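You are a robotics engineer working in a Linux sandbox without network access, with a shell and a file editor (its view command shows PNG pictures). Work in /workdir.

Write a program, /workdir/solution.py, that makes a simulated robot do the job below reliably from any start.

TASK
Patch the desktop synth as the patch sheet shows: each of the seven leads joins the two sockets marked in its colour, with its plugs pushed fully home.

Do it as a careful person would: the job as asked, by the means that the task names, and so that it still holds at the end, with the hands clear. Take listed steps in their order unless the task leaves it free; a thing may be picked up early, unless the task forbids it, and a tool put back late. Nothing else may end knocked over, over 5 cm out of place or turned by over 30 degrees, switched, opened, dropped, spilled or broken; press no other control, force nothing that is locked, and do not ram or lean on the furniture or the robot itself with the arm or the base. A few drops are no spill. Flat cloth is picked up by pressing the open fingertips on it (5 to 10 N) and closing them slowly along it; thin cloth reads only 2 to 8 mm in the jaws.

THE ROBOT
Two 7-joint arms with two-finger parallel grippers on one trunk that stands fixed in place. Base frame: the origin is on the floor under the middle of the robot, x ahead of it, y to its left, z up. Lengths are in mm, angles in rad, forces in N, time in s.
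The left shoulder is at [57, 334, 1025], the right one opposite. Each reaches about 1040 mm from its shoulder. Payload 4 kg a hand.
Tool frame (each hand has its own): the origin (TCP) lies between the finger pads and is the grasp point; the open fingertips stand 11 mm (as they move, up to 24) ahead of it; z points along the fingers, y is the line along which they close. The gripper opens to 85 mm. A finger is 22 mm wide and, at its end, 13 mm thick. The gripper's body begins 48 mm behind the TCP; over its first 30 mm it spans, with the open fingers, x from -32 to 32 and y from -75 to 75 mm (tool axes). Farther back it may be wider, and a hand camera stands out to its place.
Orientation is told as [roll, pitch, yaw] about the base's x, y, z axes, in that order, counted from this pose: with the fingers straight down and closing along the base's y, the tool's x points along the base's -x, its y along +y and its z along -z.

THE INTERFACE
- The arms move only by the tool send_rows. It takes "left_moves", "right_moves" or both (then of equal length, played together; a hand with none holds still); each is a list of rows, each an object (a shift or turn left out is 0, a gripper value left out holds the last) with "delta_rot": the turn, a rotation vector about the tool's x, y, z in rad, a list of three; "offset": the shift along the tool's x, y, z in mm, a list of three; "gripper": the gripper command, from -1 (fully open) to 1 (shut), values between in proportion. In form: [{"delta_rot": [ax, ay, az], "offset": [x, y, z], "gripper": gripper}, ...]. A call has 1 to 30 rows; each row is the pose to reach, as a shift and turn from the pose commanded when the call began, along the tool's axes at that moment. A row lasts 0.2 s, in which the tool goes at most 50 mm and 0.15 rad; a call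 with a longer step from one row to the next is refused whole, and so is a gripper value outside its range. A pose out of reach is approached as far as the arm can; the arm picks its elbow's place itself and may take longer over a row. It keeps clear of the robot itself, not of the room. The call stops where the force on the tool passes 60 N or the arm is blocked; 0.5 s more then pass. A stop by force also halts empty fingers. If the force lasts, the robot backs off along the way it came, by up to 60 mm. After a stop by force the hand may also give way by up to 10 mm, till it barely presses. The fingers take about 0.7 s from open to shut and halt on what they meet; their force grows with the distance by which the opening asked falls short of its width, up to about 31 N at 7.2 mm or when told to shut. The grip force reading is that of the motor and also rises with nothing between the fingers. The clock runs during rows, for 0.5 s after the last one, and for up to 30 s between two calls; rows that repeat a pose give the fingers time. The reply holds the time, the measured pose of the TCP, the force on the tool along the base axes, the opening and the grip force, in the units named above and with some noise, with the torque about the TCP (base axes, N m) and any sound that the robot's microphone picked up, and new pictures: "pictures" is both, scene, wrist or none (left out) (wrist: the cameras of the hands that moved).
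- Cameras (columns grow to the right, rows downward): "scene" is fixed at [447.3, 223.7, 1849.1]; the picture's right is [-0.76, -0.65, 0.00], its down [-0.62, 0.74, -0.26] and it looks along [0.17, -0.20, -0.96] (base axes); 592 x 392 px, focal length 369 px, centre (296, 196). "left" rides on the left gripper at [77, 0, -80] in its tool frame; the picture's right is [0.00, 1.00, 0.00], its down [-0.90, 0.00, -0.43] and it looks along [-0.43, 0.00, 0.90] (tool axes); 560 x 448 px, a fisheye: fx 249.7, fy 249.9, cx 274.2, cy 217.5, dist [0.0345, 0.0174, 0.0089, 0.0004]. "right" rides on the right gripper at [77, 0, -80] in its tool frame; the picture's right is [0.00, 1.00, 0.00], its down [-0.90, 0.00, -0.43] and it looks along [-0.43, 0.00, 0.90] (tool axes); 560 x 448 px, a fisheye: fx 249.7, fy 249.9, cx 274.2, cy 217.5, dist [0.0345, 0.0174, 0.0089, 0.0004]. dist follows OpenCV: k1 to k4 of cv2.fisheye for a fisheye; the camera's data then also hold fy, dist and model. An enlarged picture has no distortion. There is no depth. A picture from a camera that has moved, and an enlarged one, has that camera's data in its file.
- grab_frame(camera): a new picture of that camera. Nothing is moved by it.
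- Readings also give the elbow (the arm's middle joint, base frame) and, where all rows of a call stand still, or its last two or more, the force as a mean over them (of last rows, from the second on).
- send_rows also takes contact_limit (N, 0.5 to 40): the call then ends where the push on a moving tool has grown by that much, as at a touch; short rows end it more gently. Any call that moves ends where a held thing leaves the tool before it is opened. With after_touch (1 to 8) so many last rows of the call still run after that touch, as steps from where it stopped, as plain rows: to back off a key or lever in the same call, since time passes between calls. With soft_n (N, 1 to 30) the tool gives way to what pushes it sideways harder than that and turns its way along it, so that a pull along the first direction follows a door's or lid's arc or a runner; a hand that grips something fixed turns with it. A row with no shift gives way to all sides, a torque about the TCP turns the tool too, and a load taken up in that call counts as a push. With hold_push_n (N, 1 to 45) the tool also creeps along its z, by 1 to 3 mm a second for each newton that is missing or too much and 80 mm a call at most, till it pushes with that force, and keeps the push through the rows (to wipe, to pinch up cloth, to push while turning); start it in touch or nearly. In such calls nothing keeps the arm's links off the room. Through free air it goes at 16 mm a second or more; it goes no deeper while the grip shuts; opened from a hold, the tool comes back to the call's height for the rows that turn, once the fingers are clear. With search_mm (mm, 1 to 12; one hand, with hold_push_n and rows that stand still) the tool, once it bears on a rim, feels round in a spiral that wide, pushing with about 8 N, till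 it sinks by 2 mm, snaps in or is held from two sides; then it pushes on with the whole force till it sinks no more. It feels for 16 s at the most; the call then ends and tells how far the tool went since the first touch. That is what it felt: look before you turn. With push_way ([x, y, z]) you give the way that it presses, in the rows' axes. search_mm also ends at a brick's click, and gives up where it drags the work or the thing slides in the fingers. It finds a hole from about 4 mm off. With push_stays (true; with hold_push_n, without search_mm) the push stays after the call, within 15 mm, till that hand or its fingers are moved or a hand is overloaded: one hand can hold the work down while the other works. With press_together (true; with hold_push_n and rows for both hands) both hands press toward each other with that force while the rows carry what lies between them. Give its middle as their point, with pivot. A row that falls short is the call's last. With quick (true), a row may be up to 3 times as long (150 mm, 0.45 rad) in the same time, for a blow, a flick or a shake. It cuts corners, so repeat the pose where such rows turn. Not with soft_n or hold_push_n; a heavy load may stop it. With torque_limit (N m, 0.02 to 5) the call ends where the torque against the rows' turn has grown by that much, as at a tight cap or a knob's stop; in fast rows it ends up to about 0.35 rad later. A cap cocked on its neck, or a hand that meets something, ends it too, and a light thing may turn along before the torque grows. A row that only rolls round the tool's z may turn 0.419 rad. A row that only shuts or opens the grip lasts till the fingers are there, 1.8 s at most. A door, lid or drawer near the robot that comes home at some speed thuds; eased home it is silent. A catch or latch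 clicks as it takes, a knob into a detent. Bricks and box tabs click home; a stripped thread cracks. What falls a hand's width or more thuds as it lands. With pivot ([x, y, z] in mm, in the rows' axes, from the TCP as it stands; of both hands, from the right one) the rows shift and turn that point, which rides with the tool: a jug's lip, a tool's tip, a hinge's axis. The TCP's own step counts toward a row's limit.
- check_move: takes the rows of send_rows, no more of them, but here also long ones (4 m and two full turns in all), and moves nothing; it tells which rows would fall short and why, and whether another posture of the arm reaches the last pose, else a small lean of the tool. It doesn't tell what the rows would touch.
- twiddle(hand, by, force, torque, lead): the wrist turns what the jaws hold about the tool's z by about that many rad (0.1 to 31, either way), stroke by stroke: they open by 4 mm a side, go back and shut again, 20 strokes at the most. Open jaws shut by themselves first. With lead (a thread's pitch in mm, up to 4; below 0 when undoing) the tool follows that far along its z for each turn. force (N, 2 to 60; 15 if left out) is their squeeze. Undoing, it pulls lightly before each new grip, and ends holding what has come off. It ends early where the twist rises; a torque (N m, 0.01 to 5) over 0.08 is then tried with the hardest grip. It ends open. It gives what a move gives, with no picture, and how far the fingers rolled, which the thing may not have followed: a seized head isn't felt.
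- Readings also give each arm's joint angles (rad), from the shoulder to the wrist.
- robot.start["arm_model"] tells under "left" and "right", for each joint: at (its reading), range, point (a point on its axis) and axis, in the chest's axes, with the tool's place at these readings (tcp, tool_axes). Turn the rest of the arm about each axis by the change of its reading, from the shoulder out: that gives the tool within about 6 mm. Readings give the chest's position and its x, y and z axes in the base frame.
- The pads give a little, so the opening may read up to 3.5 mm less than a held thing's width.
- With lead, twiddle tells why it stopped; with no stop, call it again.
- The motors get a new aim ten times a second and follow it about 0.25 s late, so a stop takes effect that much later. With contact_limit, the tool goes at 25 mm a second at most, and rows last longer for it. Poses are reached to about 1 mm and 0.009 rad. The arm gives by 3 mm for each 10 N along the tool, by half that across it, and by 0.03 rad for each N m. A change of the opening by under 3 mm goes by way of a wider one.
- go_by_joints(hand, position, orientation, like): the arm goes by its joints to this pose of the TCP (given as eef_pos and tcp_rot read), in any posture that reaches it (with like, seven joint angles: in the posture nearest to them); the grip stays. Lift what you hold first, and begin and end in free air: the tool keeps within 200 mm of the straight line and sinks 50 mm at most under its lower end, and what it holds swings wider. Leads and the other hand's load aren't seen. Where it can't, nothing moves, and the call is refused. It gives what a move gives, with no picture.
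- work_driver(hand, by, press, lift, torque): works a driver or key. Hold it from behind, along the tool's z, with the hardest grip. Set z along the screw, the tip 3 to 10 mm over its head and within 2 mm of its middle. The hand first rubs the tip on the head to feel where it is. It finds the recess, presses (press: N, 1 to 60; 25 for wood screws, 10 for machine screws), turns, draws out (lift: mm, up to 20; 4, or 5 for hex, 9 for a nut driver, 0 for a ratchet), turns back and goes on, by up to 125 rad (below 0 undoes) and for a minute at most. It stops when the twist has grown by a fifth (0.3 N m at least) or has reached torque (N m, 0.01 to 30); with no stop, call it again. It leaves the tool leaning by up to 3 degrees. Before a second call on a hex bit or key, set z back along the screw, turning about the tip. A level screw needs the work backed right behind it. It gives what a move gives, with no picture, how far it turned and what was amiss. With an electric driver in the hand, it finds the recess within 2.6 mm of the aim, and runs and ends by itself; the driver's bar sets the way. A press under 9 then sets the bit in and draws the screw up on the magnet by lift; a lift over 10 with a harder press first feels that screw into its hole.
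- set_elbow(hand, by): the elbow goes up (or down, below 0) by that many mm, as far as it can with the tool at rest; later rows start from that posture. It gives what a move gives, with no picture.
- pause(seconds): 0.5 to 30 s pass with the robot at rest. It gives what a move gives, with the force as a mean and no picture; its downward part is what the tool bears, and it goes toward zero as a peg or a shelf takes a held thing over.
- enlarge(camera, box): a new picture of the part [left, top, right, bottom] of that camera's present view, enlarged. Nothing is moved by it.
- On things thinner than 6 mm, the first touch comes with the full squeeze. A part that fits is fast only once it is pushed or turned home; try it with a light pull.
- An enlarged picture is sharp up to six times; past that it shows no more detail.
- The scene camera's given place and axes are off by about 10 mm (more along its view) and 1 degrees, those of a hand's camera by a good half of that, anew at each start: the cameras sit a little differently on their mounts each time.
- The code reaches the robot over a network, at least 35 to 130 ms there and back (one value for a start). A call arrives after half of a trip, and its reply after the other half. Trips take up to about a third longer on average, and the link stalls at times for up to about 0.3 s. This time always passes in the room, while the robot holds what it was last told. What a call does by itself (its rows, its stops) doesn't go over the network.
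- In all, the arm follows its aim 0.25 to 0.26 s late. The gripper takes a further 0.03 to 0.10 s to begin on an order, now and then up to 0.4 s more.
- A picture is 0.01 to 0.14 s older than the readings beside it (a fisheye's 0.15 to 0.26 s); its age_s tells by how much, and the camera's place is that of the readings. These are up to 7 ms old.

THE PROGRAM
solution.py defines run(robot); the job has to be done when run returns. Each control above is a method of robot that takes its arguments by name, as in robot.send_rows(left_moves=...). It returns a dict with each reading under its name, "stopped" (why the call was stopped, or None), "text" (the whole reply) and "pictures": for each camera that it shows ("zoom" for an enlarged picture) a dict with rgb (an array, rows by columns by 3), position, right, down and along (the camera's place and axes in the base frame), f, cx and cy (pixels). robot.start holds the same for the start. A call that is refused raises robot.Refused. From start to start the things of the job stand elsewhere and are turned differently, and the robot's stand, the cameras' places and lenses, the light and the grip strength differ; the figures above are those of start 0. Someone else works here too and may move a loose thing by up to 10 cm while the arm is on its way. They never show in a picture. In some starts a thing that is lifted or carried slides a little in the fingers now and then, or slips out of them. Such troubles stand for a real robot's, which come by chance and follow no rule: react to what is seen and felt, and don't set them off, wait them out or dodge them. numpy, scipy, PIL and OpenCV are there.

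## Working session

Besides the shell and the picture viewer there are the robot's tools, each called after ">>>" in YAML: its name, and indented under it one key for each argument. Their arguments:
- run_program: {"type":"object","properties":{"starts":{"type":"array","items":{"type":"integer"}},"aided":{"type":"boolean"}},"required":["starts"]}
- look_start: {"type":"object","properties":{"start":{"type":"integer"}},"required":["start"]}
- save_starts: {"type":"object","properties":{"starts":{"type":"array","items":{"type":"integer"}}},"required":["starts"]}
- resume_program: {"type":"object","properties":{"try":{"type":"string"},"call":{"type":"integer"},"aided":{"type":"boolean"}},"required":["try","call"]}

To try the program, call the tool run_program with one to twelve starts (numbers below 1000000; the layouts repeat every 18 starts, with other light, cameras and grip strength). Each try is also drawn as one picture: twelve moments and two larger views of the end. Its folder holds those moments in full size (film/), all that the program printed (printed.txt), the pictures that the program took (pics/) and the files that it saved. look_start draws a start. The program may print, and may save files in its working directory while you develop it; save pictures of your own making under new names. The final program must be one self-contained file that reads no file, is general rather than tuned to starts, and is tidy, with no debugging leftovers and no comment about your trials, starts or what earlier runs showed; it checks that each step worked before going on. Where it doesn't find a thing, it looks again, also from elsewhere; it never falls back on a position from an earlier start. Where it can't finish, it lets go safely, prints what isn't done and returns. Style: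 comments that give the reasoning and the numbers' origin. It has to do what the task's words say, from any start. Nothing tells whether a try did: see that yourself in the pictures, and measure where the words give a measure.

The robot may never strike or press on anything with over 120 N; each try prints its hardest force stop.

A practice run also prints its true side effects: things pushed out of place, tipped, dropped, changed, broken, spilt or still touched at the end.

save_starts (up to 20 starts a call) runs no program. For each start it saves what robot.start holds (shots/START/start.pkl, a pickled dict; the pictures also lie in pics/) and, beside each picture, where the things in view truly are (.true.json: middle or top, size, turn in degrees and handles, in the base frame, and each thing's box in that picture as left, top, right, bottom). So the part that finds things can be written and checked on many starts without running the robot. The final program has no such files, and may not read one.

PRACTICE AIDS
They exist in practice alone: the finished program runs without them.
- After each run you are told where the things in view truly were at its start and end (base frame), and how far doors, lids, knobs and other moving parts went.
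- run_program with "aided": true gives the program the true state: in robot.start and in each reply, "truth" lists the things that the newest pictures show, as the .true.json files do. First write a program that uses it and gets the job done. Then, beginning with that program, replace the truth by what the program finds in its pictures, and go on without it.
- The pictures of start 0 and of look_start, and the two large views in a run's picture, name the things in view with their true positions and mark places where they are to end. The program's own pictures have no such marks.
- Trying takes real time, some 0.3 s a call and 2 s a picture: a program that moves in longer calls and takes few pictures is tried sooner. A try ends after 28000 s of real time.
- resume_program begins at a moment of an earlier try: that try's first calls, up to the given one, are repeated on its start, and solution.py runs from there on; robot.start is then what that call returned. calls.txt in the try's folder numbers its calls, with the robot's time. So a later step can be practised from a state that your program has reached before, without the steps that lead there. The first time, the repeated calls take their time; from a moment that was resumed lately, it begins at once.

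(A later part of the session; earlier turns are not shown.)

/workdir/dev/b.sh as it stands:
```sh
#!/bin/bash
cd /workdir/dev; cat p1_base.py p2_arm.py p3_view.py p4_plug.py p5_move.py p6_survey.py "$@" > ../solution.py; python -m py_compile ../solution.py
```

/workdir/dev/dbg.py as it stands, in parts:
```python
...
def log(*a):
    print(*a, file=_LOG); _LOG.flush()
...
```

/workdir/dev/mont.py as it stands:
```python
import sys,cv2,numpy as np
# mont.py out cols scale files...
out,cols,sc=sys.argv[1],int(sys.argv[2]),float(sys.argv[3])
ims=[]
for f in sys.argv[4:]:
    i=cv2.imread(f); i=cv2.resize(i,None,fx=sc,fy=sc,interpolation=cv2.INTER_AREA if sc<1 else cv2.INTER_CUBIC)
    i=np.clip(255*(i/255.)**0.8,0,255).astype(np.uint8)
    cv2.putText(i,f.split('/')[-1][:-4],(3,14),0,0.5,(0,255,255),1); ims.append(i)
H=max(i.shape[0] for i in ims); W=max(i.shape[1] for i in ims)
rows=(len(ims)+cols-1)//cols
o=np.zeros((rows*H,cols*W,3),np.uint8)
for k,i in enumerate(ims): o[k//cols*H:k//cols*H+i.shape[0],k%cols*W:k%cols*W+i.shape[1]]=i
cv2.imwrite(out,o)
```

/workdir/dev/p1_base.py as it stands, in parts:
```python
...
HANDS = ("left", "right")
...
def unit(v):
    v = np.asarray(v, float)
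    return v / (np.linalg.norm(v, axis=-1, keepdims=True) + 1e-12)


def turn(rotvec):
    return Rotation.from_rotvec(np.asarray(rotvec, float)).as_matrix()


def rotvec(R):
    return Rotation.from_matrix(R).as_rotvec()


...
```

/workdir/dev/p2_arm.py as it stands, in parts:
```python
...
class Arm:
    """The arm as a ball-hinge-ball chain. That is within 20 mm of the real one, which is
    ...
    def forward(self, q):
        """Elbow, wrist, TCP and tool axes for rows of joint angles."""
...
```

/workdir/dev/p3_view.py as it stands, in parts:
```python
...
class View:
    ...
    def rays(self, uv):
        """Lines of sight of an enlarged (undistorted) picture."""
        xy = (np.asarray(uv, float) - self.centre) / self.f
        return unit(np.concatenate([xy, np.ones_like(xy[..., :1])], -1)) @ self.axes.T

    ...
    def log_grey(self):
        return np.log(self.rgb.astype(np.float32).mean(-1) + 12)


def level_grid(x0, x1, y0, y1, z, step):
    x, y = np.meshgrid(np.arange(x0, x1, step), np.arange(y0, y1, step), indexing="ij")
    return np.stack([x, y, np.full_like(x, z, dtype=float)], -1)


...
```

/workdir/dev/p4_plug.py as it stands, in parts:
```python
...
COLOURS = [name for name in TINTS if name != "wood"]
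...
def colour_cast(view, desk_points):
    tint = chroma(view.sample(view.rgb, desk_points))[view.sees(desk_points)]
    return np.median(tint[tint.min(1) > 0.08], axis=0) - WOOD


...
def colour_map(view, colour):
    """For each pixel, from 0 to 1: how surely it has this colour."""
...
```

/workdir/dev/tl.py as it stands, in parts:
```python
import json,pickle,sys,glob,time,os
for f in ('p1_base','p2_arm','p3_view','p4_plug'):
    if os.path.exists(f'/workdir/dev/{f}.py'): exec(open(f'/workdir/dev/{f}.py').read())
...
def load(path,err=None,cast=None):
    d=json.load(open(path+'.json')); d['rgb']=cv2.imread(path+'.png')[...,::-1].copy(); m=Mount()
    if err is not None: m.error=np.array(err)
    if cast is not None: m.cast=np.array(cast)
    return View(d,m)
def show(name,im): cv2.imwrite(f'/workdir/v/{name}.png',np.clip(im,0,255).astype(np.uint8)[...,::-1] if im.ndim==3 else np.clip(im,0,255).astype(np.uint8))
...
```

```bash
cd /workdir; sed -n '/^synth/,$p' runs/006_start0/log.txt | grep -v "enlarge t\|grab_frame" | cut -c1-330 | sed 's/ e\[[-0-9, ]*\]//g'
```

```text
synth [714.928, -57.519, 794.741, 0.034] 0.23297004431916168 [([-0.791, -4.187, 2.45, -0.129, -1.789, -1.313], [0.023, 0.028]), ([6.284, -1.595, 12.431, 0.377, 0.636, -0.064], [-0.035, 0.005])]
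#24 go_by_joints t=52.3  | l [583.3, -36.7, 912.0] F[0.5, 0.0, -0.3] w85.1 q[0.62, 0.9, 0.04, 0.88, -0.03, 1.36, -2.33]
[([593.188, -31.37, 747.0], [-0.15, 0.989, 0.0], np.float64(0.9997147221605823)), ([550.099, -38.965, 747.0], [-0.174, 0.985, 0.0], np.float64(0.9990667502568351)), ([605.088, -187.249, 747.0], [-0.174, -0.985, 0.0], np.float64(0.6301301356352269)), ([584.274, -190.147, 747.0], [0.447, -0.894, 0.0], np.float64(0.5765333782440771
#26 send_rows t=54.9  | l [595.6, -50.3, 805.7] F[1.2, 0.7, 0.0] w35.9 q[0.63, 1.06, 0.05, 0.89, -0.05, 1.2, -2.32]
#27 send_rows t=55.9  | l [597.4, -50.6, 764.8] F[-0.3, 0.3, 1.2] w35.9 q[0.62, 1.1, 0.03, 0.93, -0.02, 1.11, -2.33]
#28 send_rows t=56.7  | l [595.6, -50.5, 764.9] F[-0.4, -0.3, -0.3] w35.9 q[0.63, 1.1, 0.03, 0.94, -0.02, 1.1, -2.33]
#29 send_rows t=58.0  | l [595.7, -50.5, 764.9] F[0.1, 0.4, -0.5] w13.9 q[0.63, 1.1, 0.03, 0.94, -0.02, 1.1, -2.33]
#30 send_rows t=61.0  | l [596.3, -50.7, 1045.7] F[-0.1, 0.0, -0.1] w13.9 q[0.62, 1.08, 0.04, 0.06, -0.04, 2.0, -2.34]
#31 send_rows t=62.4  | l [584.5, 21.1, 1069.3] F[0.3, -0.6, -0.3] w13.9 q[0.54, 0.8, 0.03, 0.58, -0.02, 1.77, -2.27]
#32 go_by_joints t=74.9  | r [558.8, -116.4, 923.2] F[0.4, -0.5, 0.2] w85.0 q[0.16, 0.46, -0.01, 1.92, -0.95, 0.52, -1.55]
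#33 send_rows t=75.7  | r [558.8, -116.4, 923.2] F[0.5, 0.4, -0.3] w85.0 q[0.16, 0.46, -0.01, 1.92, -0.95, 0.52, -1.55]
#34 pause t=78.4 {'seconds': 2}
  hanging [([578.22, -67.854, 804.255], 1.0)]
  fit [585.623, -56.387, 791.566] [-0.087, 0.059, -0.994] 0.92656666 [-0.145, -0.031, -0.048, -0.026, 0.044, -0.032, 0.038, 0.112, 0.062, 0.158, 0.045, -0.027, -0.017]
#36 send_rows t=81.0  | r [560.1, -78.5, 842.9] F[-0.6, 0.3, -1.0] w49.7 q[-0.11, 0.74, -0.74, 2.04, -1.19, -0.34, -1.6]
  hanging [([593.846, -51.983, 788.751], 1.0)]
  fit [583.66, -56.857, 792.821] [-0.12, 0.106, -0.987] 0.4984596 [0.489, -0.36, 0.001, 0.09, -0.505, 0.6, 0.217, -0.307, -0.01, -0.202, -0.008, 0.011, -0.018]
  joint [585.061, -57.293, 792.404] [-0.081, 0.066, -0.994] 0.7900546 [-0.055, 0.011, 0.041, 0.009, 0.082, -0.008, 0.072, 0.097, 0.123, 0.143, 0.182, -0.025, 0.027, 0.142, 0.029, 0.017, 0.023, -0.031, 0.041, -0.258, -0.035, 0.008, 0.271, -0.086, 0.278, -0.575]
#38 send_rows t=82.8  | r [578.6, -64.5, 829.2] F[0.8, 0.5, -0.5] w50.4 q[-0.06, 0.79, -0.7, 1.97, -1.21, -0.33, -1.56]
#39 send_rows t=83.6  | r [580.1, -63.7, 831.5] F[-0.3, -0.8, -0.2] w50.4 q[-0.07, 0.8, -0.72, 1.97, -1.18, -0.35, -1.58]
#40 send_rows t=85.0  | r [580.4, -64.0, 831.4] F[1.5, 0.3, -0.2] w13.9 q[-0.07, 0.8, -0.72, 1.97, -1.18, -0.35, -1.58]
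  before grasp, tool frame [16.408, 3.034, 36.18] [0.6, 0.107, 0.793]
  in hand right [15.909, 0.027, 39.174] [0.639, -0.007, 0.769] 0.57165444 [0.018, 0.67, 0.236, -0.989, -0.3, 0.038, -0.224, -0.294, 0.116, 0.037, -0.004, 0.007, -0.005]
#42 send_rows t=88.7  | l [591.5, -10.9, 850.8] F[0.3, -0.1, 0.4] w13.9 q[0.41, 0.69, -0.12, 1.79, -0.9, 0.12, -1.97] | r [583.7, -125.9, 993.5] F[0.7, 0.9, -0.6] w13.9 q[-0.25, 0.91, -1.3, 1.22, -2.35, -1.43, 0.43]
#45 send_rows t=90.4  | l [591.2, -11.4, 850.7] F[-1.0, 0.0, -0.1] w85.0 q[0.41, 0.69, -0.12, 1.79, -0.9, 0.12, -1.97]
#47 go_by_joints t=92.5  | l [566.4, 30.0, 923.4] F[-0.4, -0.2, -0.1] w85.0 q[0.48, 0.51, 0.16, 1.83, -1.0, 0.49, -1.71]
#48 send_rows t=93.3  | l [566.7, 30.1, 923.3] F[1.4, 0.6, 0.4] w85.0 q[0.47, 0.51, 0.16, 1.83, -1.0, 0.49, -1.71]
#49 pause t=95.9 {'seconds': 2}
  hanging [([594.469, -37.962, 787.464], 1.0)]
  fit [603.014, -52.431, 771.425] [-0.185, -0.081, -0.979] 0.5877568 [-0.07, -0.01, -0.017, -0.027, 0.031, -0.037, 0.385, 0.337, -0.09, 0.33, 0.459, -0.022, -0.032]
#51 send_rows t=98.4  | l [577.5, -29.4, 820.7] F[0.3, 0.3, -0.5] w50.6 q[0.46, 0.75, -0.21, 1.82, -1.31, -0.11, -1.75]
  hanging [([610.241, -60.308, 770.012], 1.0)]
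  fit [606.623, -56.738, 770.051] [-0.175, -0.087, -0.981] 0.8164269 [-0.065, -0.04, -0.056, -0.076, -0.049, -0.115, 0.581, 0.217, 0.056, 0.041, 0.048, -0.057, 0.024]
  joint [604.733, -55.309, 770.565] [-0.227, -0.048, -0.973] 0.6805548 [-0.135, -0.106, -0.079, -0.23, 0.11, -0.333, 0.675, -0.086, 0.23, -0.211, -0.125, -0.266, -0.142, -0.044, -0.028, -0.036, -0.006, -0.028, 0.027, 0.5, 0.378, -0.026, 0.217, 0.077, 0.024, -0.02]
#53 send_rows t=100.4  | l [603.9, -49.6, 808.9] F[-0.1, 0.2, -1.3] w50.6 q[0.52, 0.81, -0.14, 1.72, -1.49, -0.09, -1.6]
#54 send_rows t=101.6  | l [603.9, -49.8, 809.9] F[-0.2, 0.6, 2.3] w13.5 q[0.52, 0.81, -0.14, 1.72, -1.49, -0.09, -1.59]
  before grasp, tool frame [19.741, -4.05, 34.237] [0.695, -0.169, 0.699]
#56 send_rows t=104.6  | l [591.5, 6.6, 943.4] F[-0.1, 0.1, -0.2] w13.5 q[0.44, 0.5, -0.24, 1.93, -1.26, -0.25, -1.73] | r [587.7, -124.2, 945.4] F[-0.1, -0.5, 0.8] w13.9 q[-0.41, 0.59, -0.93, 1.97, -1.97, -0.25, -0.74]
  in hand left [19.011, 0.353, 35.612] [0.686, 0.006, 0.727] 0.6648416 [-0.069, -0.126, 0.423, 0.063, 0.365, 0.172, 0.748, 0.009, 0.243, 0.052, 0.001, 0.006, -0.006]
  stereo left [19.098, 0.357, 35.314] [0.665, 0.005, 0.747] 0.5666831 [-0.038, -0.026, 0.394, 0.143, 0.366, 0.202, 0.8, -0.008, 0.244, 0.036, 0.14, -0.254, -0.394, 0.206, 0.247, 0.035, -0.409, -0.029, 0.094, 0.045, -0.052, 0.012, 0.268, 0.043, 0.28, -0.102]
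  in hand right [15.99, 0.014, 39.294] [0.644, -0.016, 0.765] 0.6484109 [-0.009, -0.937, 0.052, -0.917, -0.26, 0.26, -0.043, -0.069, -0.028, -0.052, 0.004, -0.008, 0.017]
  stereo right [17.362, -1.094, 36.302] [0.63, -0.105, 0.77] 0.53201514 [0.427, 0.376, -0.039, -0.245, 0.121, 0.058, 0.037, 0.392, -0.113, -0.316, -0.01, 0.222, 0.612, -0.504, 0.116, -0.212, 0.007, 0.017, -0.105, 0.52, 0.177, 0.623, 0.037, 0.341, -0.033, -0.039]
#61 send_rows t=108.4  | l [725.8, 49.0, 933.1] F[-0.4, 0.0, -0.1] w13.5 q[0.53, 0.71, 0.36, 1.51, -1.14, 0.46, -1.94] | r [709.3, -89.9, 953.6] F[0.4, -0.2, -0.3] w13.9 q[-0.35, 0.93, -1.11, 1.49, -2.14, -0.58, -0.38]
#62 send_rows t=109.3  | l [727.1, 47.5, 929.1] F[-0.2, 0.4, 0.1] w13.5 q[0.52, 0.72, 0.35, 1.51, -1.14, 0.46, -1.93]
#63 send_rows t=110.5  | l [725.8, 48.5, 866.7] F[-0.1, -0.1, -0.2] w13.5 q[0.41, 0.8, 0.16, 1.56, -1.35, 0.31, -1.64]
#64 send_rows t=111.3  | l [727.0, 47.7, 868.4] F[-0.4, -0.6, 1.3] w13.6 q[0.42, 0.8, 0.17, 1.55, -1.34, 0.32, -1.66]
#65 send_rows t=112.2  | l [726.8, 47.7, 867.7] F[-0.3, 0.1, 0.5] w13.6 q[0.42, 0.8, 0.17, 1.55, -1.34, 0.31, -1.66]
#67 pause t=113.4 {'seconds': 0.5}
#68 send_rows t=114.6 {'contact_limit': 12} | l [726.8, 49.4, 863.8] F[-0.8, -1.3, 0.1] w13.6 q[0.4, 0.8, 0.15, 1.56, -1.37, 0.29, -1.62]
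   depth [-0.015, 1.033, 29.987] [-0.8, -1.3, 0.1] [0.05, -0.04, 0.04]
#69 send_rows t=116.2 {'contact_limit': 12} | l [727.3, 48.2, 859.8] F[-2.1, -1.8, 0.0] w13.6 q[0.41, 0.81, 0.16, 1.55, -1.36, 0.3, -1.64]
   depth [0.485, -0.167, 25.987] [-2.1, -1.8, 0.0] [-0.05, 0.17, 0.01]
#70 send_rows t=117.0 {'contact_limit': 12} | l [726.4, 48.3, 857.8] F[-2.9, -1.8, 1.5] w13.6 q[0.38, 0.81, 0.11, 1.57, -1.42, 0.27, -1.54]
   depth [-0.415, -0.067, 23.987] [-2.9, -1.8, 1.5] [-0.09, 0.19, -0.04]
#71 send_rows t=117.9 {'contact_limit': 12} | l [726.7, 48.0, 853.1] F[-3.9, -1.1, 3.5] w13.6 q[0.39, 0.82, 0.13, 1.56, -1.4, 0.28, -1.59]
   depth [-0.115, -0.367, 19.287] [-3.9, -1.1, 3.5] [-0.09, 0.21, 0.0]
#72 send_rows t=118.7 {'contact_limit': 12} | l [726.9, 47.9, 847.3] F[-3.6, -2.5, 1.7] w13.6 q[0.37, 0.83, 0.1, 1.56, -1.43, 0.27, -1.54]
   depth [0.085, -0.467, 13.487] [-3.6, -2.5, 1.7] [-0.11, 0.26, -0.01]
#73 send_rows t=119.6 {'contact_limit': 12} | l [726.9, 48.1, 846.3] F[-5.5, -2.2, 6.1] w13.6 q[0.37, 0.83, 0.09, 1.56, -1.44, 0.26, -1.52]
   depth [0.085, -0.267, 12.487] [-5.5, -2.2, 6.1] [-0.11, 0.27, -0.04]
#74 send_rows t=120.5 {'contact_limit': 12} | l [726.8, 47.8, 844.7] F[-6.1, -1.2, 10.9] w13.6 q[0.34, 0.83, 0.04, 1.58, -1.54, 0.21, -1.4]
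   depth [-0.015, -0.567, 10.887] [-6.1, -1.2, 10.9] [-0.11, 0.29, -0.05]
#75 send_rows t=121.6 {'contact_limit': 12} | l [727.1, 47.9, 836.0] F[-7.5, -1.8, 11.5] w13.6 q[0.34, 0.85, 0.05, 1.57, -1.53, 0.24, -1.41] heard: snap
   depth [0.285, -0.467, 2.187] [-7.5, -1.8, 11.5] [-0.15, 0.21, -0.04]
#76 send_rows t=122.5 {'contact_limit': 12} | l [727.5, 47.8, 834.4] F[-7.8, -1.5, 14.6] w13.6 q[0.35, 0.85, 0.06, 1.56, -1.51, 0.24, -1.43]
   depth [0.685, -0.567, 0.587] [-7.8, -1.5, 14.6] [-0.18, 0.11, -0.05]
#77 send_rows t=123.3 {'contact_limit': 12} | l [727.2, 47.9, 834.3] F[-9.8, -0.2, 23.0] w13.6 q[0.33, 0.85, 0.04, 1.57, -1.57, 0.22, -1.37]
   depth [0.385, -0.467, 0.487] [-9.8, -0.2, 23.0] [-0.1, 0.15, -0.05]
#79 send_rows t=127.1 {'hold_push_n': 20, 'push_way': [0.6652025859206112, 0.004675099242595856, 0.746648286097011]} | l [727.3, 47.9, 834.3] F[-9.6, -1.3, 19.0] w13.6 q[0.33, 0.85, 0.04, 1.57, -1.57, 0.23, -1.37]
   depth [0.485, -0.467, 0.487] [-9.6, -1.3, 19.0] [-0.16, 0.11, -0.08]
#81 send_rows t=129.3  | l [727.3, 48.0, 834.4] F[0.1, -0.4, 0.4] w25.6 q[0.33, 0.85, 0.03, 1.57, -1.58, 0.22, -1.36]
#82 send_rows t=131.7  | l [669.1, 91.3, 899.4] F[0.2, 0.8, 0.4] w25.6 q[0.33, 0.63, 0.09, 1.78, -1.42, 0.26, -1.5]
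#84 send_rows t=133.3  | l [638.2, 171.2, 939.4] F[-0.2, 0.2, 0.6] w25.6 q[0.21, 0.48, 0.14, 1.9, -1.32, 0.4, -1.48]
#85 send_rows t=134.5  | r [684.6, -45.9, 929.5] F[-0.3, 0.3, -0.1] w13.9 q[-0.24, 0.89, -0.99, 1.56, -2.06, -0.47, -0.57]
#86 send_rows t=135.8  | r [685.1, -45.8, 866.7] F[-1.6, 0.3, 0.1] w13.9 q[-0.16, 0.93, -0.81, 1.62, -1.93, -0.3, -0.72]
#87 send_rows t=136.6  | r [685.3, -46.8, 868.3] F[-0.1, 0.7, 0.0] w13.9 q[-0.17, 0.93, -0.83, 1.61, -1.94, -0.31, -0.69]
#88 send_rows t=137.4  | r [684.6, -46.8, 866.6] F[0.3, -0.1, -0.7] w13.9 q[-0.16, 0.92, -0.81, 1.62, -1.93, -0.3, -0.72]
#90 pause t=138.7 {'seconds': 0.5}
#91 send_rows t=139.5 {'contact_limit': 12} | r [685.2, -46.5, 863.5] F[-0.1, -0.1, -1.1] w13.9 q[-0.15, 0.93, -0.8, 1.62, -1.92, -0.29, -0.73]
   depth [0.007, -0.192, 29.773] [-0.1, -0.1, -1.1] [0.01, -0.03, -0.01]
#92 send_rows t=140.4 {'contact_limit': 12} | r [686.3, -46.0, 863.1] F[-0.7, -1.1, 3.6] w13.9 q[-0.16, 0.94, -0.81, 1.61, -1.93, -0.29, -0.71]
   depth [1.107, 0.308, 29.373] [-0.7, -1.1, 3.6] [-0.01, 0.08, 0.01]
#93 send_rows t=141.4 {'contact_limit': 12} | r [686.4, -46.1, 862.9] F[-2.0, -2.7, 13.0] w13.9 q[-0.16, 0.93, -0.8, 1.62, -1.92, -0.28, -0.73]
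   depth [1.207, 0.208, 29.173] [-2.0, -2.7, 13.0] [0.03, 0.04, 0.0]
#94 send_rows t=142.8 {'contact_limit': 12} | r [687.0, -45.6, 863.2] F[-0.8, -0.5, 1.7] w13.9 q[-0.15, 0.93, -0.79, 1.62, -1.92, -0.27, -0.74] stopped in row 1 (right hand): the force on the tool changed by as much as was asked; the commanded pose now lies on the row's line, as far along as the tool got
   depth [1.807, 0.708, 29.473] [-0.8, -0.5, 1.7] [-0.05, 0.02, 0.0]
#96 send_rows t=149.3 {'hold_push_n': 20, 'search_mm': 4, 'push_way': [0.629849562115157, -0.10529594705559646, 0.7695468099063306]} | r [687.5, -49.7, 851.4] F[0.4, 1.5, 1.0] w13.9 q[-0.14, 0.93, -0.75, 1.63, -1.88, -0.22, -0.77] the right tool went since the first touch: [0.8, -3.8, -11.7] stopped in row 3 (
   depth [2.307, -3.392, 17.673] [0.4, 1.5, 1.0] [-0.05, -0.11, 0.01]
#98 send_rows t=151.0  | r [687.5, -49.8, 851.3] F[0.0, 0.3, -0.1] w26.1 q[-0.14, 0.93, -0.75, 1.63, -1.88, -0.22, -0.77]
#99 send_rows t=152.7  | r [635.2, -97.2, 937.8] F[-0.2, -0.4, -0.4] w26.1 q[-0.41, 0.78, -1.03, 1.78, -2.05, -0.36, -0.6]
#101 send_rows t=154.2  | r [606.7, -177.2, 977.2] F[-0.4, -0.1, 0.0] w26.1 q[-0.74, 0.78, -1.3, 1.86, -2.18, -0.48, -0.37]
```

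View /workdir/runs/006_start0/film.png

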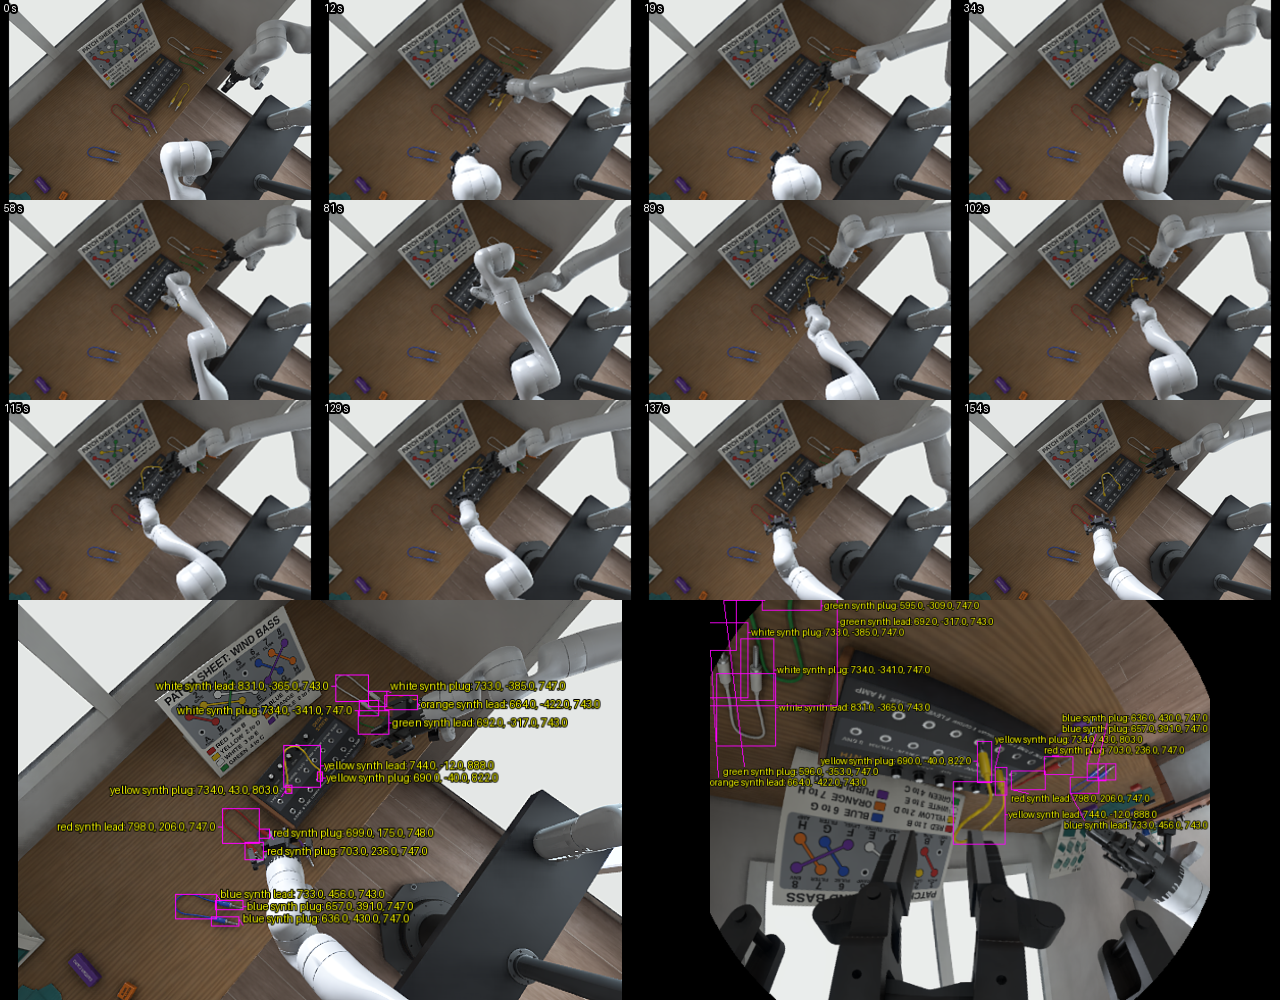

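```bash
cd /workdir; grep "^#96" runs/006_start0/log.txt | cut -c280-; cat > dev/pl.py <<'E'
# list pictures of a run with their call numbers
import sys,glob,re
d=sys.argv[1]; L=[l for l in open(d+'/log.txt') if re.match(r'#\d+ (enlarge|grab_frame)',l)]
F=[f for f in sorted(glob.glob(d+'/pics/*.png')) if '/000_' not in f]
print(' '.join('%s=%s(%s)'%(l.split()[0],f.split('/')[-1][:3],re.search(r"'camera': '(.)",l).group(1)) for l,f in zip(L,F)))
E
python dev/pl.py runs/006_start0
```

```text
 first touch: [0.8, -3.8, -11.7] stopped in row 3 (right hand): it sank and bears again, or is held from two sides; the commanded pose is now the measured one
#3=003(r) #6=007(r) #8=010(r) #10=012(r) #12=015(r) #13=016(r) #16=020(l) #18=022(l) #20=025(l) #22=027(l) #23=028(l) #25=031(l) #35=043(r) #37=046(r) #41=050(r) #43=053(l) #44=054(s) #46=056(l) #50=061(l) #52=063(l) #55=067(s) #57=069(l) #58=070(r) #59=071(r) #60=072(l) #66=079(l) #78=093(l) #80=095(l) #83=099(l) #89=106(r) #95=112(r) #97=115(r) #100=118(r) #102=120(s)
```

```bash
cd /workdir; P=runs/006_start0/pics; python dev/mont.py v/a.png 4 0.75 $P/043_zoom.png $P/046_zoom.png $P/050_zoom.png $P/053_left.png $P/061_zoom.png $P/063_zoom.png $P/069_zoom.png $P/070_zoom.png $P/079_zoom.png $P/095_zoom.png $P/099_zoom.png $P/106_zoom.png $P/115_zoom.png $P/118_zoom.png $P/067_zoom.png $P/120_zoom.png
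```

```text
(no output)
```

View /workdir/v/a.png

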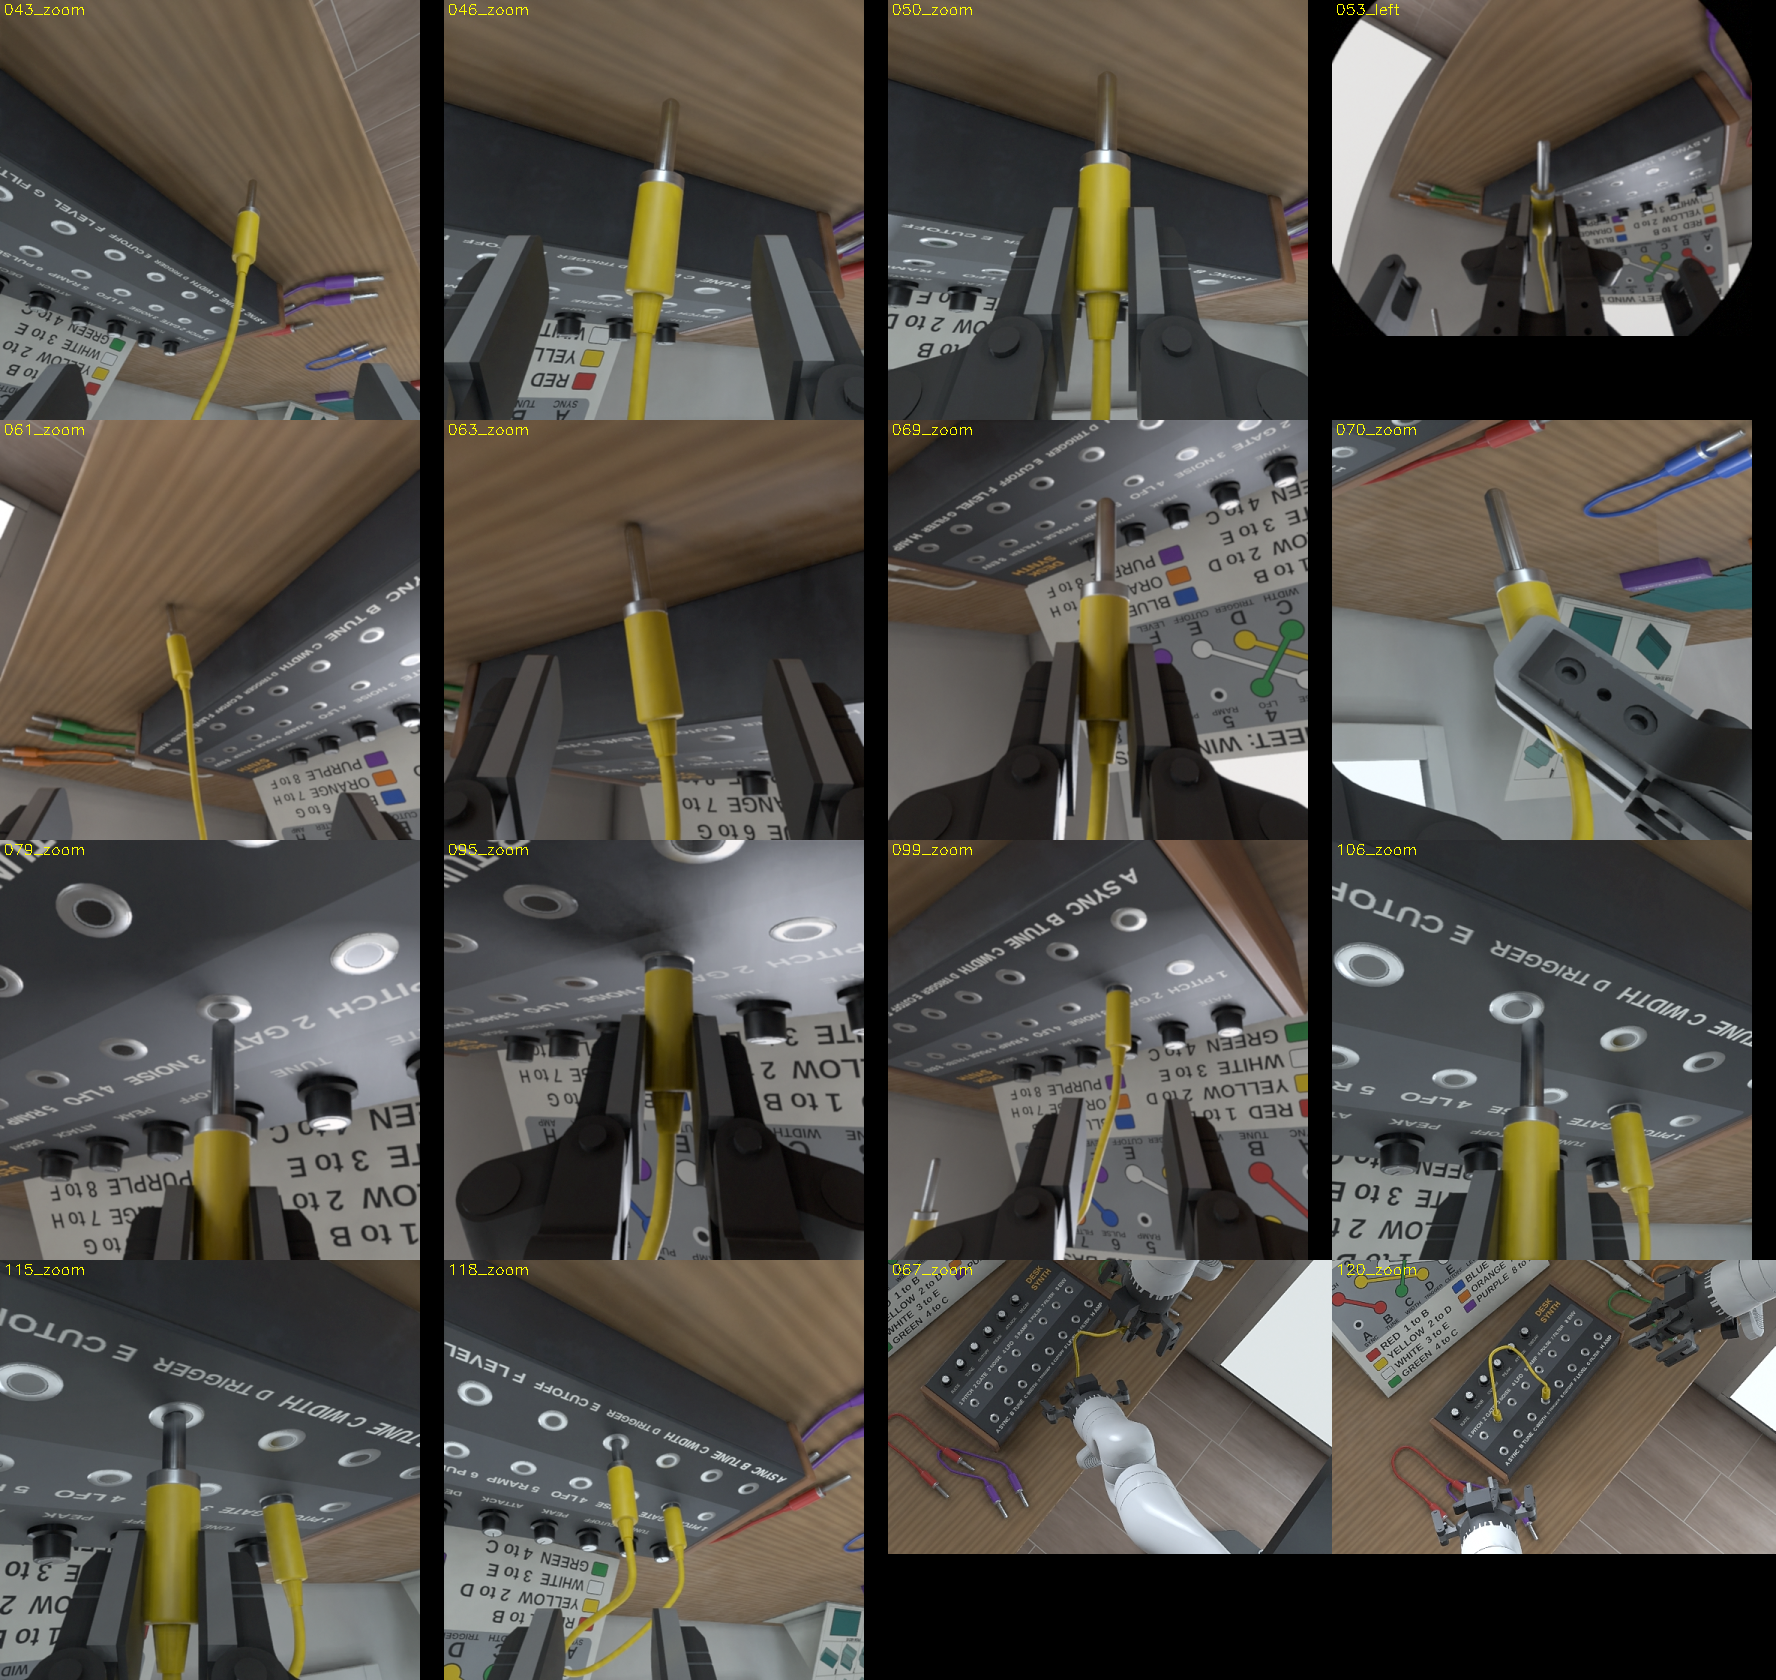

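```bash
cd /workdir
grep "^#" runs/006_start0/log.txt | grep " r \[" | sed 's/^\(#[0-9]*\) \([a-z_]*\).* r \(\[[^]]*\]\).* q\(\[[^]]*\]\) e\(\[[^]]*\]\).*/\1 \2 \3 \4 \5/' | head -20; python - <<'E'
import pickle,numpy as np
s=pickle.load(open('/workdir/shots/0/start.pkl','rb'))
print(s['arm_model']['right']['range'])
for k in range(18):
    s=pickle.load(open(f'/workdir/shots/{k}/start.pkl','rb'))
    if k%3==0: print(k,np.round(s['right_joint angles'],2),np.round(s['left_joint angles'],2),s['chest position'],s['right_elbow'])
E
ls v/sc*.png; cat dev/t1.py | head -30
```

```text
#2 go_by_joints [572.0, -29.2, 1066.4] [0.44, 0.56, -0.32, 1.1, 0.34, 1.32, 2.39] [259, -238, 1383]
#5 go_by_joints [676.1, -67.9, 987.5] [0.35, 0.83, -0.24, 0.81, 0.27, 1.36, 2.6] [356, -227, 1309]
#7 go_by_joints [620.0, -72.5, 930.4] [0.36, 0.55, -0.31, 1.79, 1.2, 0.49, 1.64] [267, -258, 1382]
#9 go_by_joints [639.6, -65.3, 957.3] [0.01, 0.83, -1.03, 1.39, 1.14, 1.14, 2.8] [368, -337, 1310]
#11 go_by_joints [632.2, -105.9, 933.8] [-0.29, 0.72, -0.97, 1.76, 1.16, 0.52, 2.38] [320, -415, 1342]
#14 go_by_joints [499.8, -250.0, 1080.1] [-0.69, 0.36, -1.25, 1.6, 0.5, 1.21, 2.52] [163, -427, 1419]
#32 go_by_joints [558.8, -116.4, 923.2] [0.16, 0.46, -0.01, 1.92, -0.95, 0.52, -1.55] [244, -306, 1404]
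#33 send_rows [558.8, -116.4, 923.2] [0.16, 0.46, -0.01, 1.92, -0.95, 0.52, -1.55] [245, -306, 1405]
#36 send_rows [560.1, -78.5, 842.9] [-0.11, 0.74, -0.74, 2.04, -1.19, -0.34, -1.6] [339, -366, 1337]
#38 send_rows [578.6, -64.5, 829.2] [-0.06, 0.79, -0.7, 1.97, -1.21, -0.33, -1.56] [357, -354, 1324]
#39 send_rows [580.1, -63.7, 831.5] [-0.07, 0.8, -0.72, 1.97, -1.18, -0.35, -1.58] [358, -357, 1323]
#40 send_rows [580.4, -64.0, 831.4] [-0.07, 0.8, -0.72, 1.97, -1.18, -0.35, -1.58] [357, -357, 1322]
#42 send_rows [583.7, -125.9, 993.5] [-0.25, 0.91, -1.3, 1.22, -2.35, -1.43, 0.43] [375, -420, 1289]
#56 send_rows [587.7, -124.2, 945.4] [-0.41, 0.59, -0.93, 1.97, -1.97, -0.25, -0.74] [266, -427, 1378]
#61 send_rows [709.3, -89.9, 953.6] [-0.35, 0.93, -1.11, 1.49, -2.14, -0.58, -0.38] [372, -454, 1281]
#85 send_rows [684.6, -45.9, 929.5] [-0.24, 0.89, -0.99, 1.56, -2.06, -0.47, -0.57] [373, -411, 1293]
#86 send_rows [685.1, -45.8, 866.7] [-0.16, 0.93, -0.81, 1.62, -1.93, -0.3, -0.72] [387, -389, 1280]
#87 send_rows [685.3, -46.8, 868.3] [-0.17, 0.93, -0.83, 1.61, -1.94, -0.31, -0.69] [388, -393, 1281]
#88 send_rows [684.6, -46.8, 866.6] [-0.16, 0.92, -0.81, 1.62, -1.93, -0.3, -0.72] [387, -390, 1282]
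#91 send_rows [685.2, -46.5, 863.5] [-0.15, 0.93, -0.8, 1.62, -1.92, -0.29, -0.73] [385, -385, 1282]
[[-3.05433, 3.05433], [-2.19911, 2.19911], [-3.05433, 3.05433], [0.03491, 2.53073], [-3.05433, 3.05433], [-2.04204, 2.04204], [-3.05433, 3.05433]]
0 [-0.29  0.28 -0.86  1.55  0.21  1.41  2.55] [-0.58  0.46 -1.44  1.48  0.45  1.6   2.31] [0.1, 0.3, 1024.9] [164.7, -370.0, 1429.5]
3 [-0.29  0.28 -0.86  1.55  0.21  1.41  2.55] [-0.02  0.21 -0.5   1.48  0.1   1.47  2.66] [-0.1, 0.0, 1024.9] [165.7, -368.1, 1431.4]
6 [ 0.    0.6  -0.7   1.32  0.38  1.36  2.45] [-0.47  0.43 -1.    1.42  0.36  1.49  2.63] [0.1, 0.0, 1024.9] [291.5, -337.0, 1375.7]
9 [-0.64  0.61 -1.33  1.56  0.6   1.44  2.41] [ 0.22  0.35 -0.44  1.29  0.15  1.53  2.5 ] [-0.1, -0.1, 1024.8] [246.1, -478.7, 1370.5]
12 [-0.38  0.57 -1.09  1.41  0.5   1.46  2.44] [ 2.45 -0.81  1.46  1.55  0.81  1.67  2.2 ] [-0.1, -0.1, 1024.9] [262.5, -421.5, 1381.9]
15 [ 0.31  0.39 -0.39  1.29  0.15  1.49  2.46] [-0.15  0.34 -0.44  1.57  0.15  1.26  2.83] [-0.1, 0.1, 1024.7] [214.7, -287.3, 1414.8]
v/sc0.png
v/sc1.png
v/sc2.png
exec(open('lib0.py').read()); exec(open('kin0.py').read())
import json
s=pickle.load(open('../shots/0/start.pkl','rb'))
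A={h:Arm(s['arm_model'][h],np.array(s['chest position'])) for h in ('left','right')}
print(A['right'].fk([0.229, 1.0, -0.653, 0.667, 0.536, 1.581, 2.527])[:3])
def ray(c,u,v):
    d=np.array(c['along'])+np.array(c['right'])*(u-c['cx'])/c['f']+np.array(c['down'])*(v-c['cy'])/c['f']; return np.array(c['position']),unit(d)
def tri(rs):
    M=sum(np.eye(3)-np.outer(d,d) for o,d in rs); b=sum((np.eye(3)-np.outer(d,d))@o for o,d in rs); return np.linalg.solve(M,b)
c1=json.load(open('../runs/002_start0/pics/002_zoom.json')); c2=json.load(open('../runs/002_start0/pics/006_zoom.json'))
for a,b in (((841-592,322),(1068-560,285)),((1014-592,110),(596-560,299)),((804-592,294),(1052-560,350)),((978-592,85),(615-560,364)),((1015-592,353),(923-560,13)),((751-592,251),(1045-560,440))):
    print(tri([ray(c1,*a),ray(c2,*b)]).round(1))
for h in A:
    for lean in (0,35,60,90):
        for az in (-45,0,45):
            R=hand_R(np.radians(lean),np.radians(az),lean>45)
            q=A[h].best(np.array([740,-40,830.]),R,A[h].at)
            print(h,lean,az,None if q is None else (q.round(2),A[h].fk(q)[2][3].round()))
```

```bash
cd /workdir; cat > dev/t10.py <<'E'
exec(open('/workdir/dev/tl.py').read())
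st=pickle.load(open('shots/0/start.pkl','rb'))
A={h:Arm(st['arm_model'][h],np.array(st['chest position'])) for h in HANDS}
calls=pickle.load(open('runs/006_start0/calls.pkl','rb'))
def jac(a,q):
    Q=q+np.vstack([np.zeros(7),np.eye(7)*1e-4]); _,_,p,R=a.forward(Q)
    return np.vstack([(p[1:]-p[0]).T/1000,rotvec(R[1:]@R[0].T).T])/1e-4,p[0],R[0]
def follow(a,q,p1,R1,W=np.ones(7),n=30):
    _,p0,R0=jac(a,q); w=rotvec(R1@R0.T)
    for k in np.linspace(0,1,n+1)[1:].tolist()+[1,1]:
        J,p,R=jac(a,q); e=np.r_[(p0+k*(p1-p0)-p)/1000,rotvec(turn(k*w)@R0@R.T)]
        q=q+W*(J.T@np.linalg.solve((J*W)@J.T+1e-6*np.eye(6),e))
    return q
last={h:np.array(st[h+'_joint angles']) for h in HANDS}
for n,name,kw,r in calls:
    for h in HANDS:
        if h+'_joint angles' in r:
            q=np.array(r[h+'_joint angles'])
            if name=='send_rows' and abs(q-last[h]).max()>.15:
                _,p,R=jac(A[h],q); f=follow(A[h],last[h],p,R)
                print(n,h[0],'dq',q-last[h],'err',f-q,'elbow y',r[h+'_elbow'][1],A[h].forward(f)[0][0,1].round())
            last[h]=q
E
python dev/t10.py
```

```text
26 l dq [ 0.01  0.16  0.    0.01 -0.02 -0.16  0.01] err [-0.   -0.   -0.01  0.    0.01 -0.   -0.01] elbow y 116.5 120.0
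30 l dq [-0.01 -0.02  0.02 -0.88 -0.01  0.9  -0.01] err [-0.   -0.   -0.01  0.    0.01 -0.   -0.  ] elbow y 121.6 120.0
31 l dq [-0.08 -0.28 -0.01  0.52  0.01 -0.23  0.07] err [ 0.    0.    0.02  0.   -0.01  0.    0.  ] elbow y 178.2 179.0
36 r dq [-0.27  0.29 -0.73  0.12 -0.24 -0.86 -0.04] err [-0.  0. -0. -0. -0. -0.  0.] elbow y -366.4 -365.0
42 l dq [-0.13 -0.11 -0.15  1.22 -0.88 -1.65  0.3 ] err [-0.06  0.01 -0.09 -0.    0.45 -0.03 -0.42] elbow y 228.5 243.0
42 r dq [-0.19  0.11 -0.59 -0.75 -1.18 -1.08  2.01] err [ 0.01 -0.04  0.08 -0.   -0.06  0.03  0.04] elbow y -420.0 -411.0
51 l dq [-0.02  0.24 -0.37 -0.   -0.31 -0.6  -0.04] err [-0.    0.   -0.   -0.   -0.01 -0.    0.01] elbow y 210.1 209.0
53 l dq [ 0.06  0.06  0.07 -0.1  -0.18  0.03  0.15] err [ 0.05 -0.    0.08  0.    0.05  0.05 -0.08] elbow y 185.4 172.0
56 l dq [-0.08 -0.31 -0.1   0.21  0.24 -0.16 -0.13] err [ 0.   -0.    0.01  0.    0.    0.   -0.  ] elbow y 249.8 248.0
56 r dq [-0.15 -0.32  0.38  0.74  0.38  1.19 -1.17] err [ 0.01 -0.01  0.02 -0.   -0.03  0.01  0.03] elbow y -427.9 -423.0
61 l dq [ 0.09  0.21  0.6  -0.42  0.12  0.71 -0.21] err [-0.72  0.15 -1.28 -0.   -0.88 -0.92  1.37] elbow y 197.0 395.0
61 r dq [ 0.05  0.34 -0.19 -0.48 -0.17 -0.33  0.35] err [ 0. -0.  0. -0. -0.  0.  0.] elbow y -454.1 -451.0
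63 l dq [-0.11  0.08 -0.19  0.05 -0.21 -0.15  0.29] err [ 0.  0.  0. -0. -0.  0.  0.] elbow y 212.8 214.0
82 l dq [ 0.   -0.23  0.05  0.21  0.16  0.04 -0.14] err [ 0.01  0.    0.01  0.   -0.01  0.01  0.  ] elbow y 252.6 252.0
85 r dq [ 0.12 -0.04  0.12  0.07  0.07  0.11 -0.19] err [-0.  0. -0. -0.  0. -0. -0.] elbow y -411.8 -412.0
86 r dq [ 0.07  0.04  0.18  0.05  0.14  0.17 -0.15] err [-0.  0. -0. -0.  0. -0. -0.] elbow y -389.5 -389.0
99 r dq [-0.27 -0.15 -0.28  0.15 -0.17 -0.14  0.17] err [ 0.   -0.    0.01 -0.   -0.01  0.    0.01] elbow y -453.5 -452.0
101 r dq [-0.34  0.   -0.27  0.07 -0.13 -0.12  0.24] err [ 0.   -0.    0.   -0.   -0.01  0.    0.01] elbow y -534.8 -535.0
```

```bash
cd /workdir
cat > dev/p4b_sheet.py <<'E'
# --------------------------------------------------------------------------- the patch sheet

# Middles of the 16 discs on the sheet's grey diagram, as shares of its width and height.
DISCS = np.array([[0.0725 + 0.1221 * col, 0.315 + 0.37 * row] for row in (0, 1) for col in range(8)])


def outline_corners(outline):
    """Corners of a rounded four-sided outline, from lines fitted to its sides; None for other shapes."""
    quad = cv2.boxPoints(cv2.minAreaRect(outline))
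    for _ in range(5):
        sides = np.roll(quad, -1, 0) - quad
        along = np.einsum("nki,ki->nk", outline[:, None] - quad, sides) / np.sum(sides ** 2, 1)
        gaps = abs(np.einsum("nki,ki->nk", outline[:, None] - quad, unit(sides)[:, ::-1] * [1, -1]))
        lines = []
        for k in range(4):
            points = outline[(gaps.argmin(1) == k) & (abs(along[:, k] - 0.5) < 0.4)]
            if len(points) < 20:
                return None
            dx, dy, x, y = cv2.fitLine(points, cv2.DIST_L1, 0, 0.01, 0.01).ravel()
            lines.append([dy, -dx, dx * y - dy * x])
        meets = np.cross(np.roll(lines, 1, 0), lines)
        quad = meets[:, :2] / meets[:, 2:]
    return quad if np.percentile(gaps.min(1), 80) < 2 else None


def read_discs(view, quad):
    """{colour: its two sockets} from the diagram with these corners, or None if that makes no patch."""
    sight = view.rays(quad)
    left = np.argsort(-sight[:, 1] / sight[:, 0]).reshape(2, 2)
    order = [sorted(pair, key=lambda k: -sight[k, 2] / sight[k, 0]) for pair in left]
    square = np.float32([[0, 0], [0, 1], [1, 0], [1, 1]])
    homography = cv2.getPerspectiveTransform(square, np.float32(quad[np.ravel(order)]))
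    spots = np.array([[a * 0.007, b * 0.018] for a in (-1, 0, 1) for b in (-1, 0, 1)])
    uv = cv2.perspectiveTransform(np.float32(DISCS[:, None] + spots), homography)
    shares = np.array([cv2.remap(colour_map(view, c), uv, None, cv2.INTER_LINEAR).mean(1) for c in COLOURS])
    # An unused socket is drawn with a black middle; the white lead's discs are the two brightest.
    grey = cv2.remap(view.log_grey(), uv, None, cv2.INTER_LINEAR).mean(1)
    plain = np.nonzero(np.delete(shares, COLOURS.index("white"), 0).max(0) < 0.5)[0]
    patch = {c: np.nonzero(share > 0.5)[0].tolist() for c, share in zip(COLOURS, shares)}
    patch["white"] = [int(k) for k in plain if grey[k] > grey[plain].max() - 0.25]
    return patch if all(len(pair) == 2 for pair in patch.values()) else None


def read_sheet(view):
    """The diagram is the darker field with the coloured discs, framed by white paper."""
    grey = cv2.GaussianBlur(view.log_grey(), (0, 0), 0.7)
    coloured = sum(colour_map(view, c) for c in COLOURS if c != "white") > 0.5
    for limit in np.arange(np.percentile(grey, 25), grey.max(), 0.04):
        dark = cv2.morphologyEx(np.uint8((grey < limit) | coloured), cv2.MORPH_OPEN, np.ones((5, 5)))
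        labels, count = ndimage.label(dark)
        for label in np.nonzero(np.bincount(labels[coloured], minlength=count + 1)[1:] > 400)[0] + 1:
            outline = max(cv2.findContours(np.uint8(labels == label), cv2.RETR_EXTERNAL,
                                           cv2.CHAIN_APPROX_NONE)[0], key=len)
            quad = outline_corners(np.float32(outline[:, 0]))
            patch = None if quad is None else read_discs(view, quad)
            if patch:
                return patch
    return None


E
sed -i "s/'p4_plug')/'p4_plug','p4b_sheet')/" dev/tl.py; sed -i 's/p4_plug.py/p4_plug.py p4b_sheet.py/' dev/b.sh
cat > dev/t11.py <<'E'
exec(open('/workdir/dev/tl.py').read())
out=[]; _r=read_discs
def read_discs(view,quad):
    p=_r(view,quad)
    if p:
        sight = view.rays(quad); left = np.argsort(-sight[:, 1] / sight[:, 0]).reshape(2, 2)
        order = [sorted(pair, key=lambda k: -sight[k, 2] / sight[k, 0]) for pair in left]
        H=cv2.getPerspectiveTransform(np.float32(quad[np.ravel(order)]),np.float32([[0,0],[0,200],[500,0],[500,200]]))
        im=cv2.warpPerspective(view.rgb,H,(500,200))
        for u in DISCS*[500,200]: cv2.drawMarker(im,tuple(int(round(k)) for k in u),(0,255,255),0,6)
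        out.append(im)
    return p
for s in (0,13,15,16):
    c=colour_cast(load(f'runs/004_start{s}/pics/004_zoom'),level_grid(540,900,-400,600,740,5.))
    t=time.time(); print(s,read_sheet(load(f'runs/004_start{s}/pics/006_zoom',cast=c)),time.time()-t)
show('a',np.hstack(out))
E
python dev/t11.py
```

```text
0 {'red': [0, 9], 'yellow': [1, 11], 'white': [2, 12], 'green': [3, 10], 'blue': [5, 14], 'orange': [6, 15], 'purple': [7, 13]} 0.9799509048461914
13 {'red': [0, 9], 'yellow': [1, 11], 'white': [2, 12], 'green': [3, 10], 'blue': [5, 14], 'orange': [6, 15], 'purple': [7, 13]} 0.3601648807525635
15 None 2.0531435012817383
16 {'red': [0, 9], 'yellow': [1, 11], 'white': [2, 12], 'green': [3, 10], 'blue': [5, 14], 'orange': [6, 15], 'purple': [7, 13]} 0.6959645748138428
```

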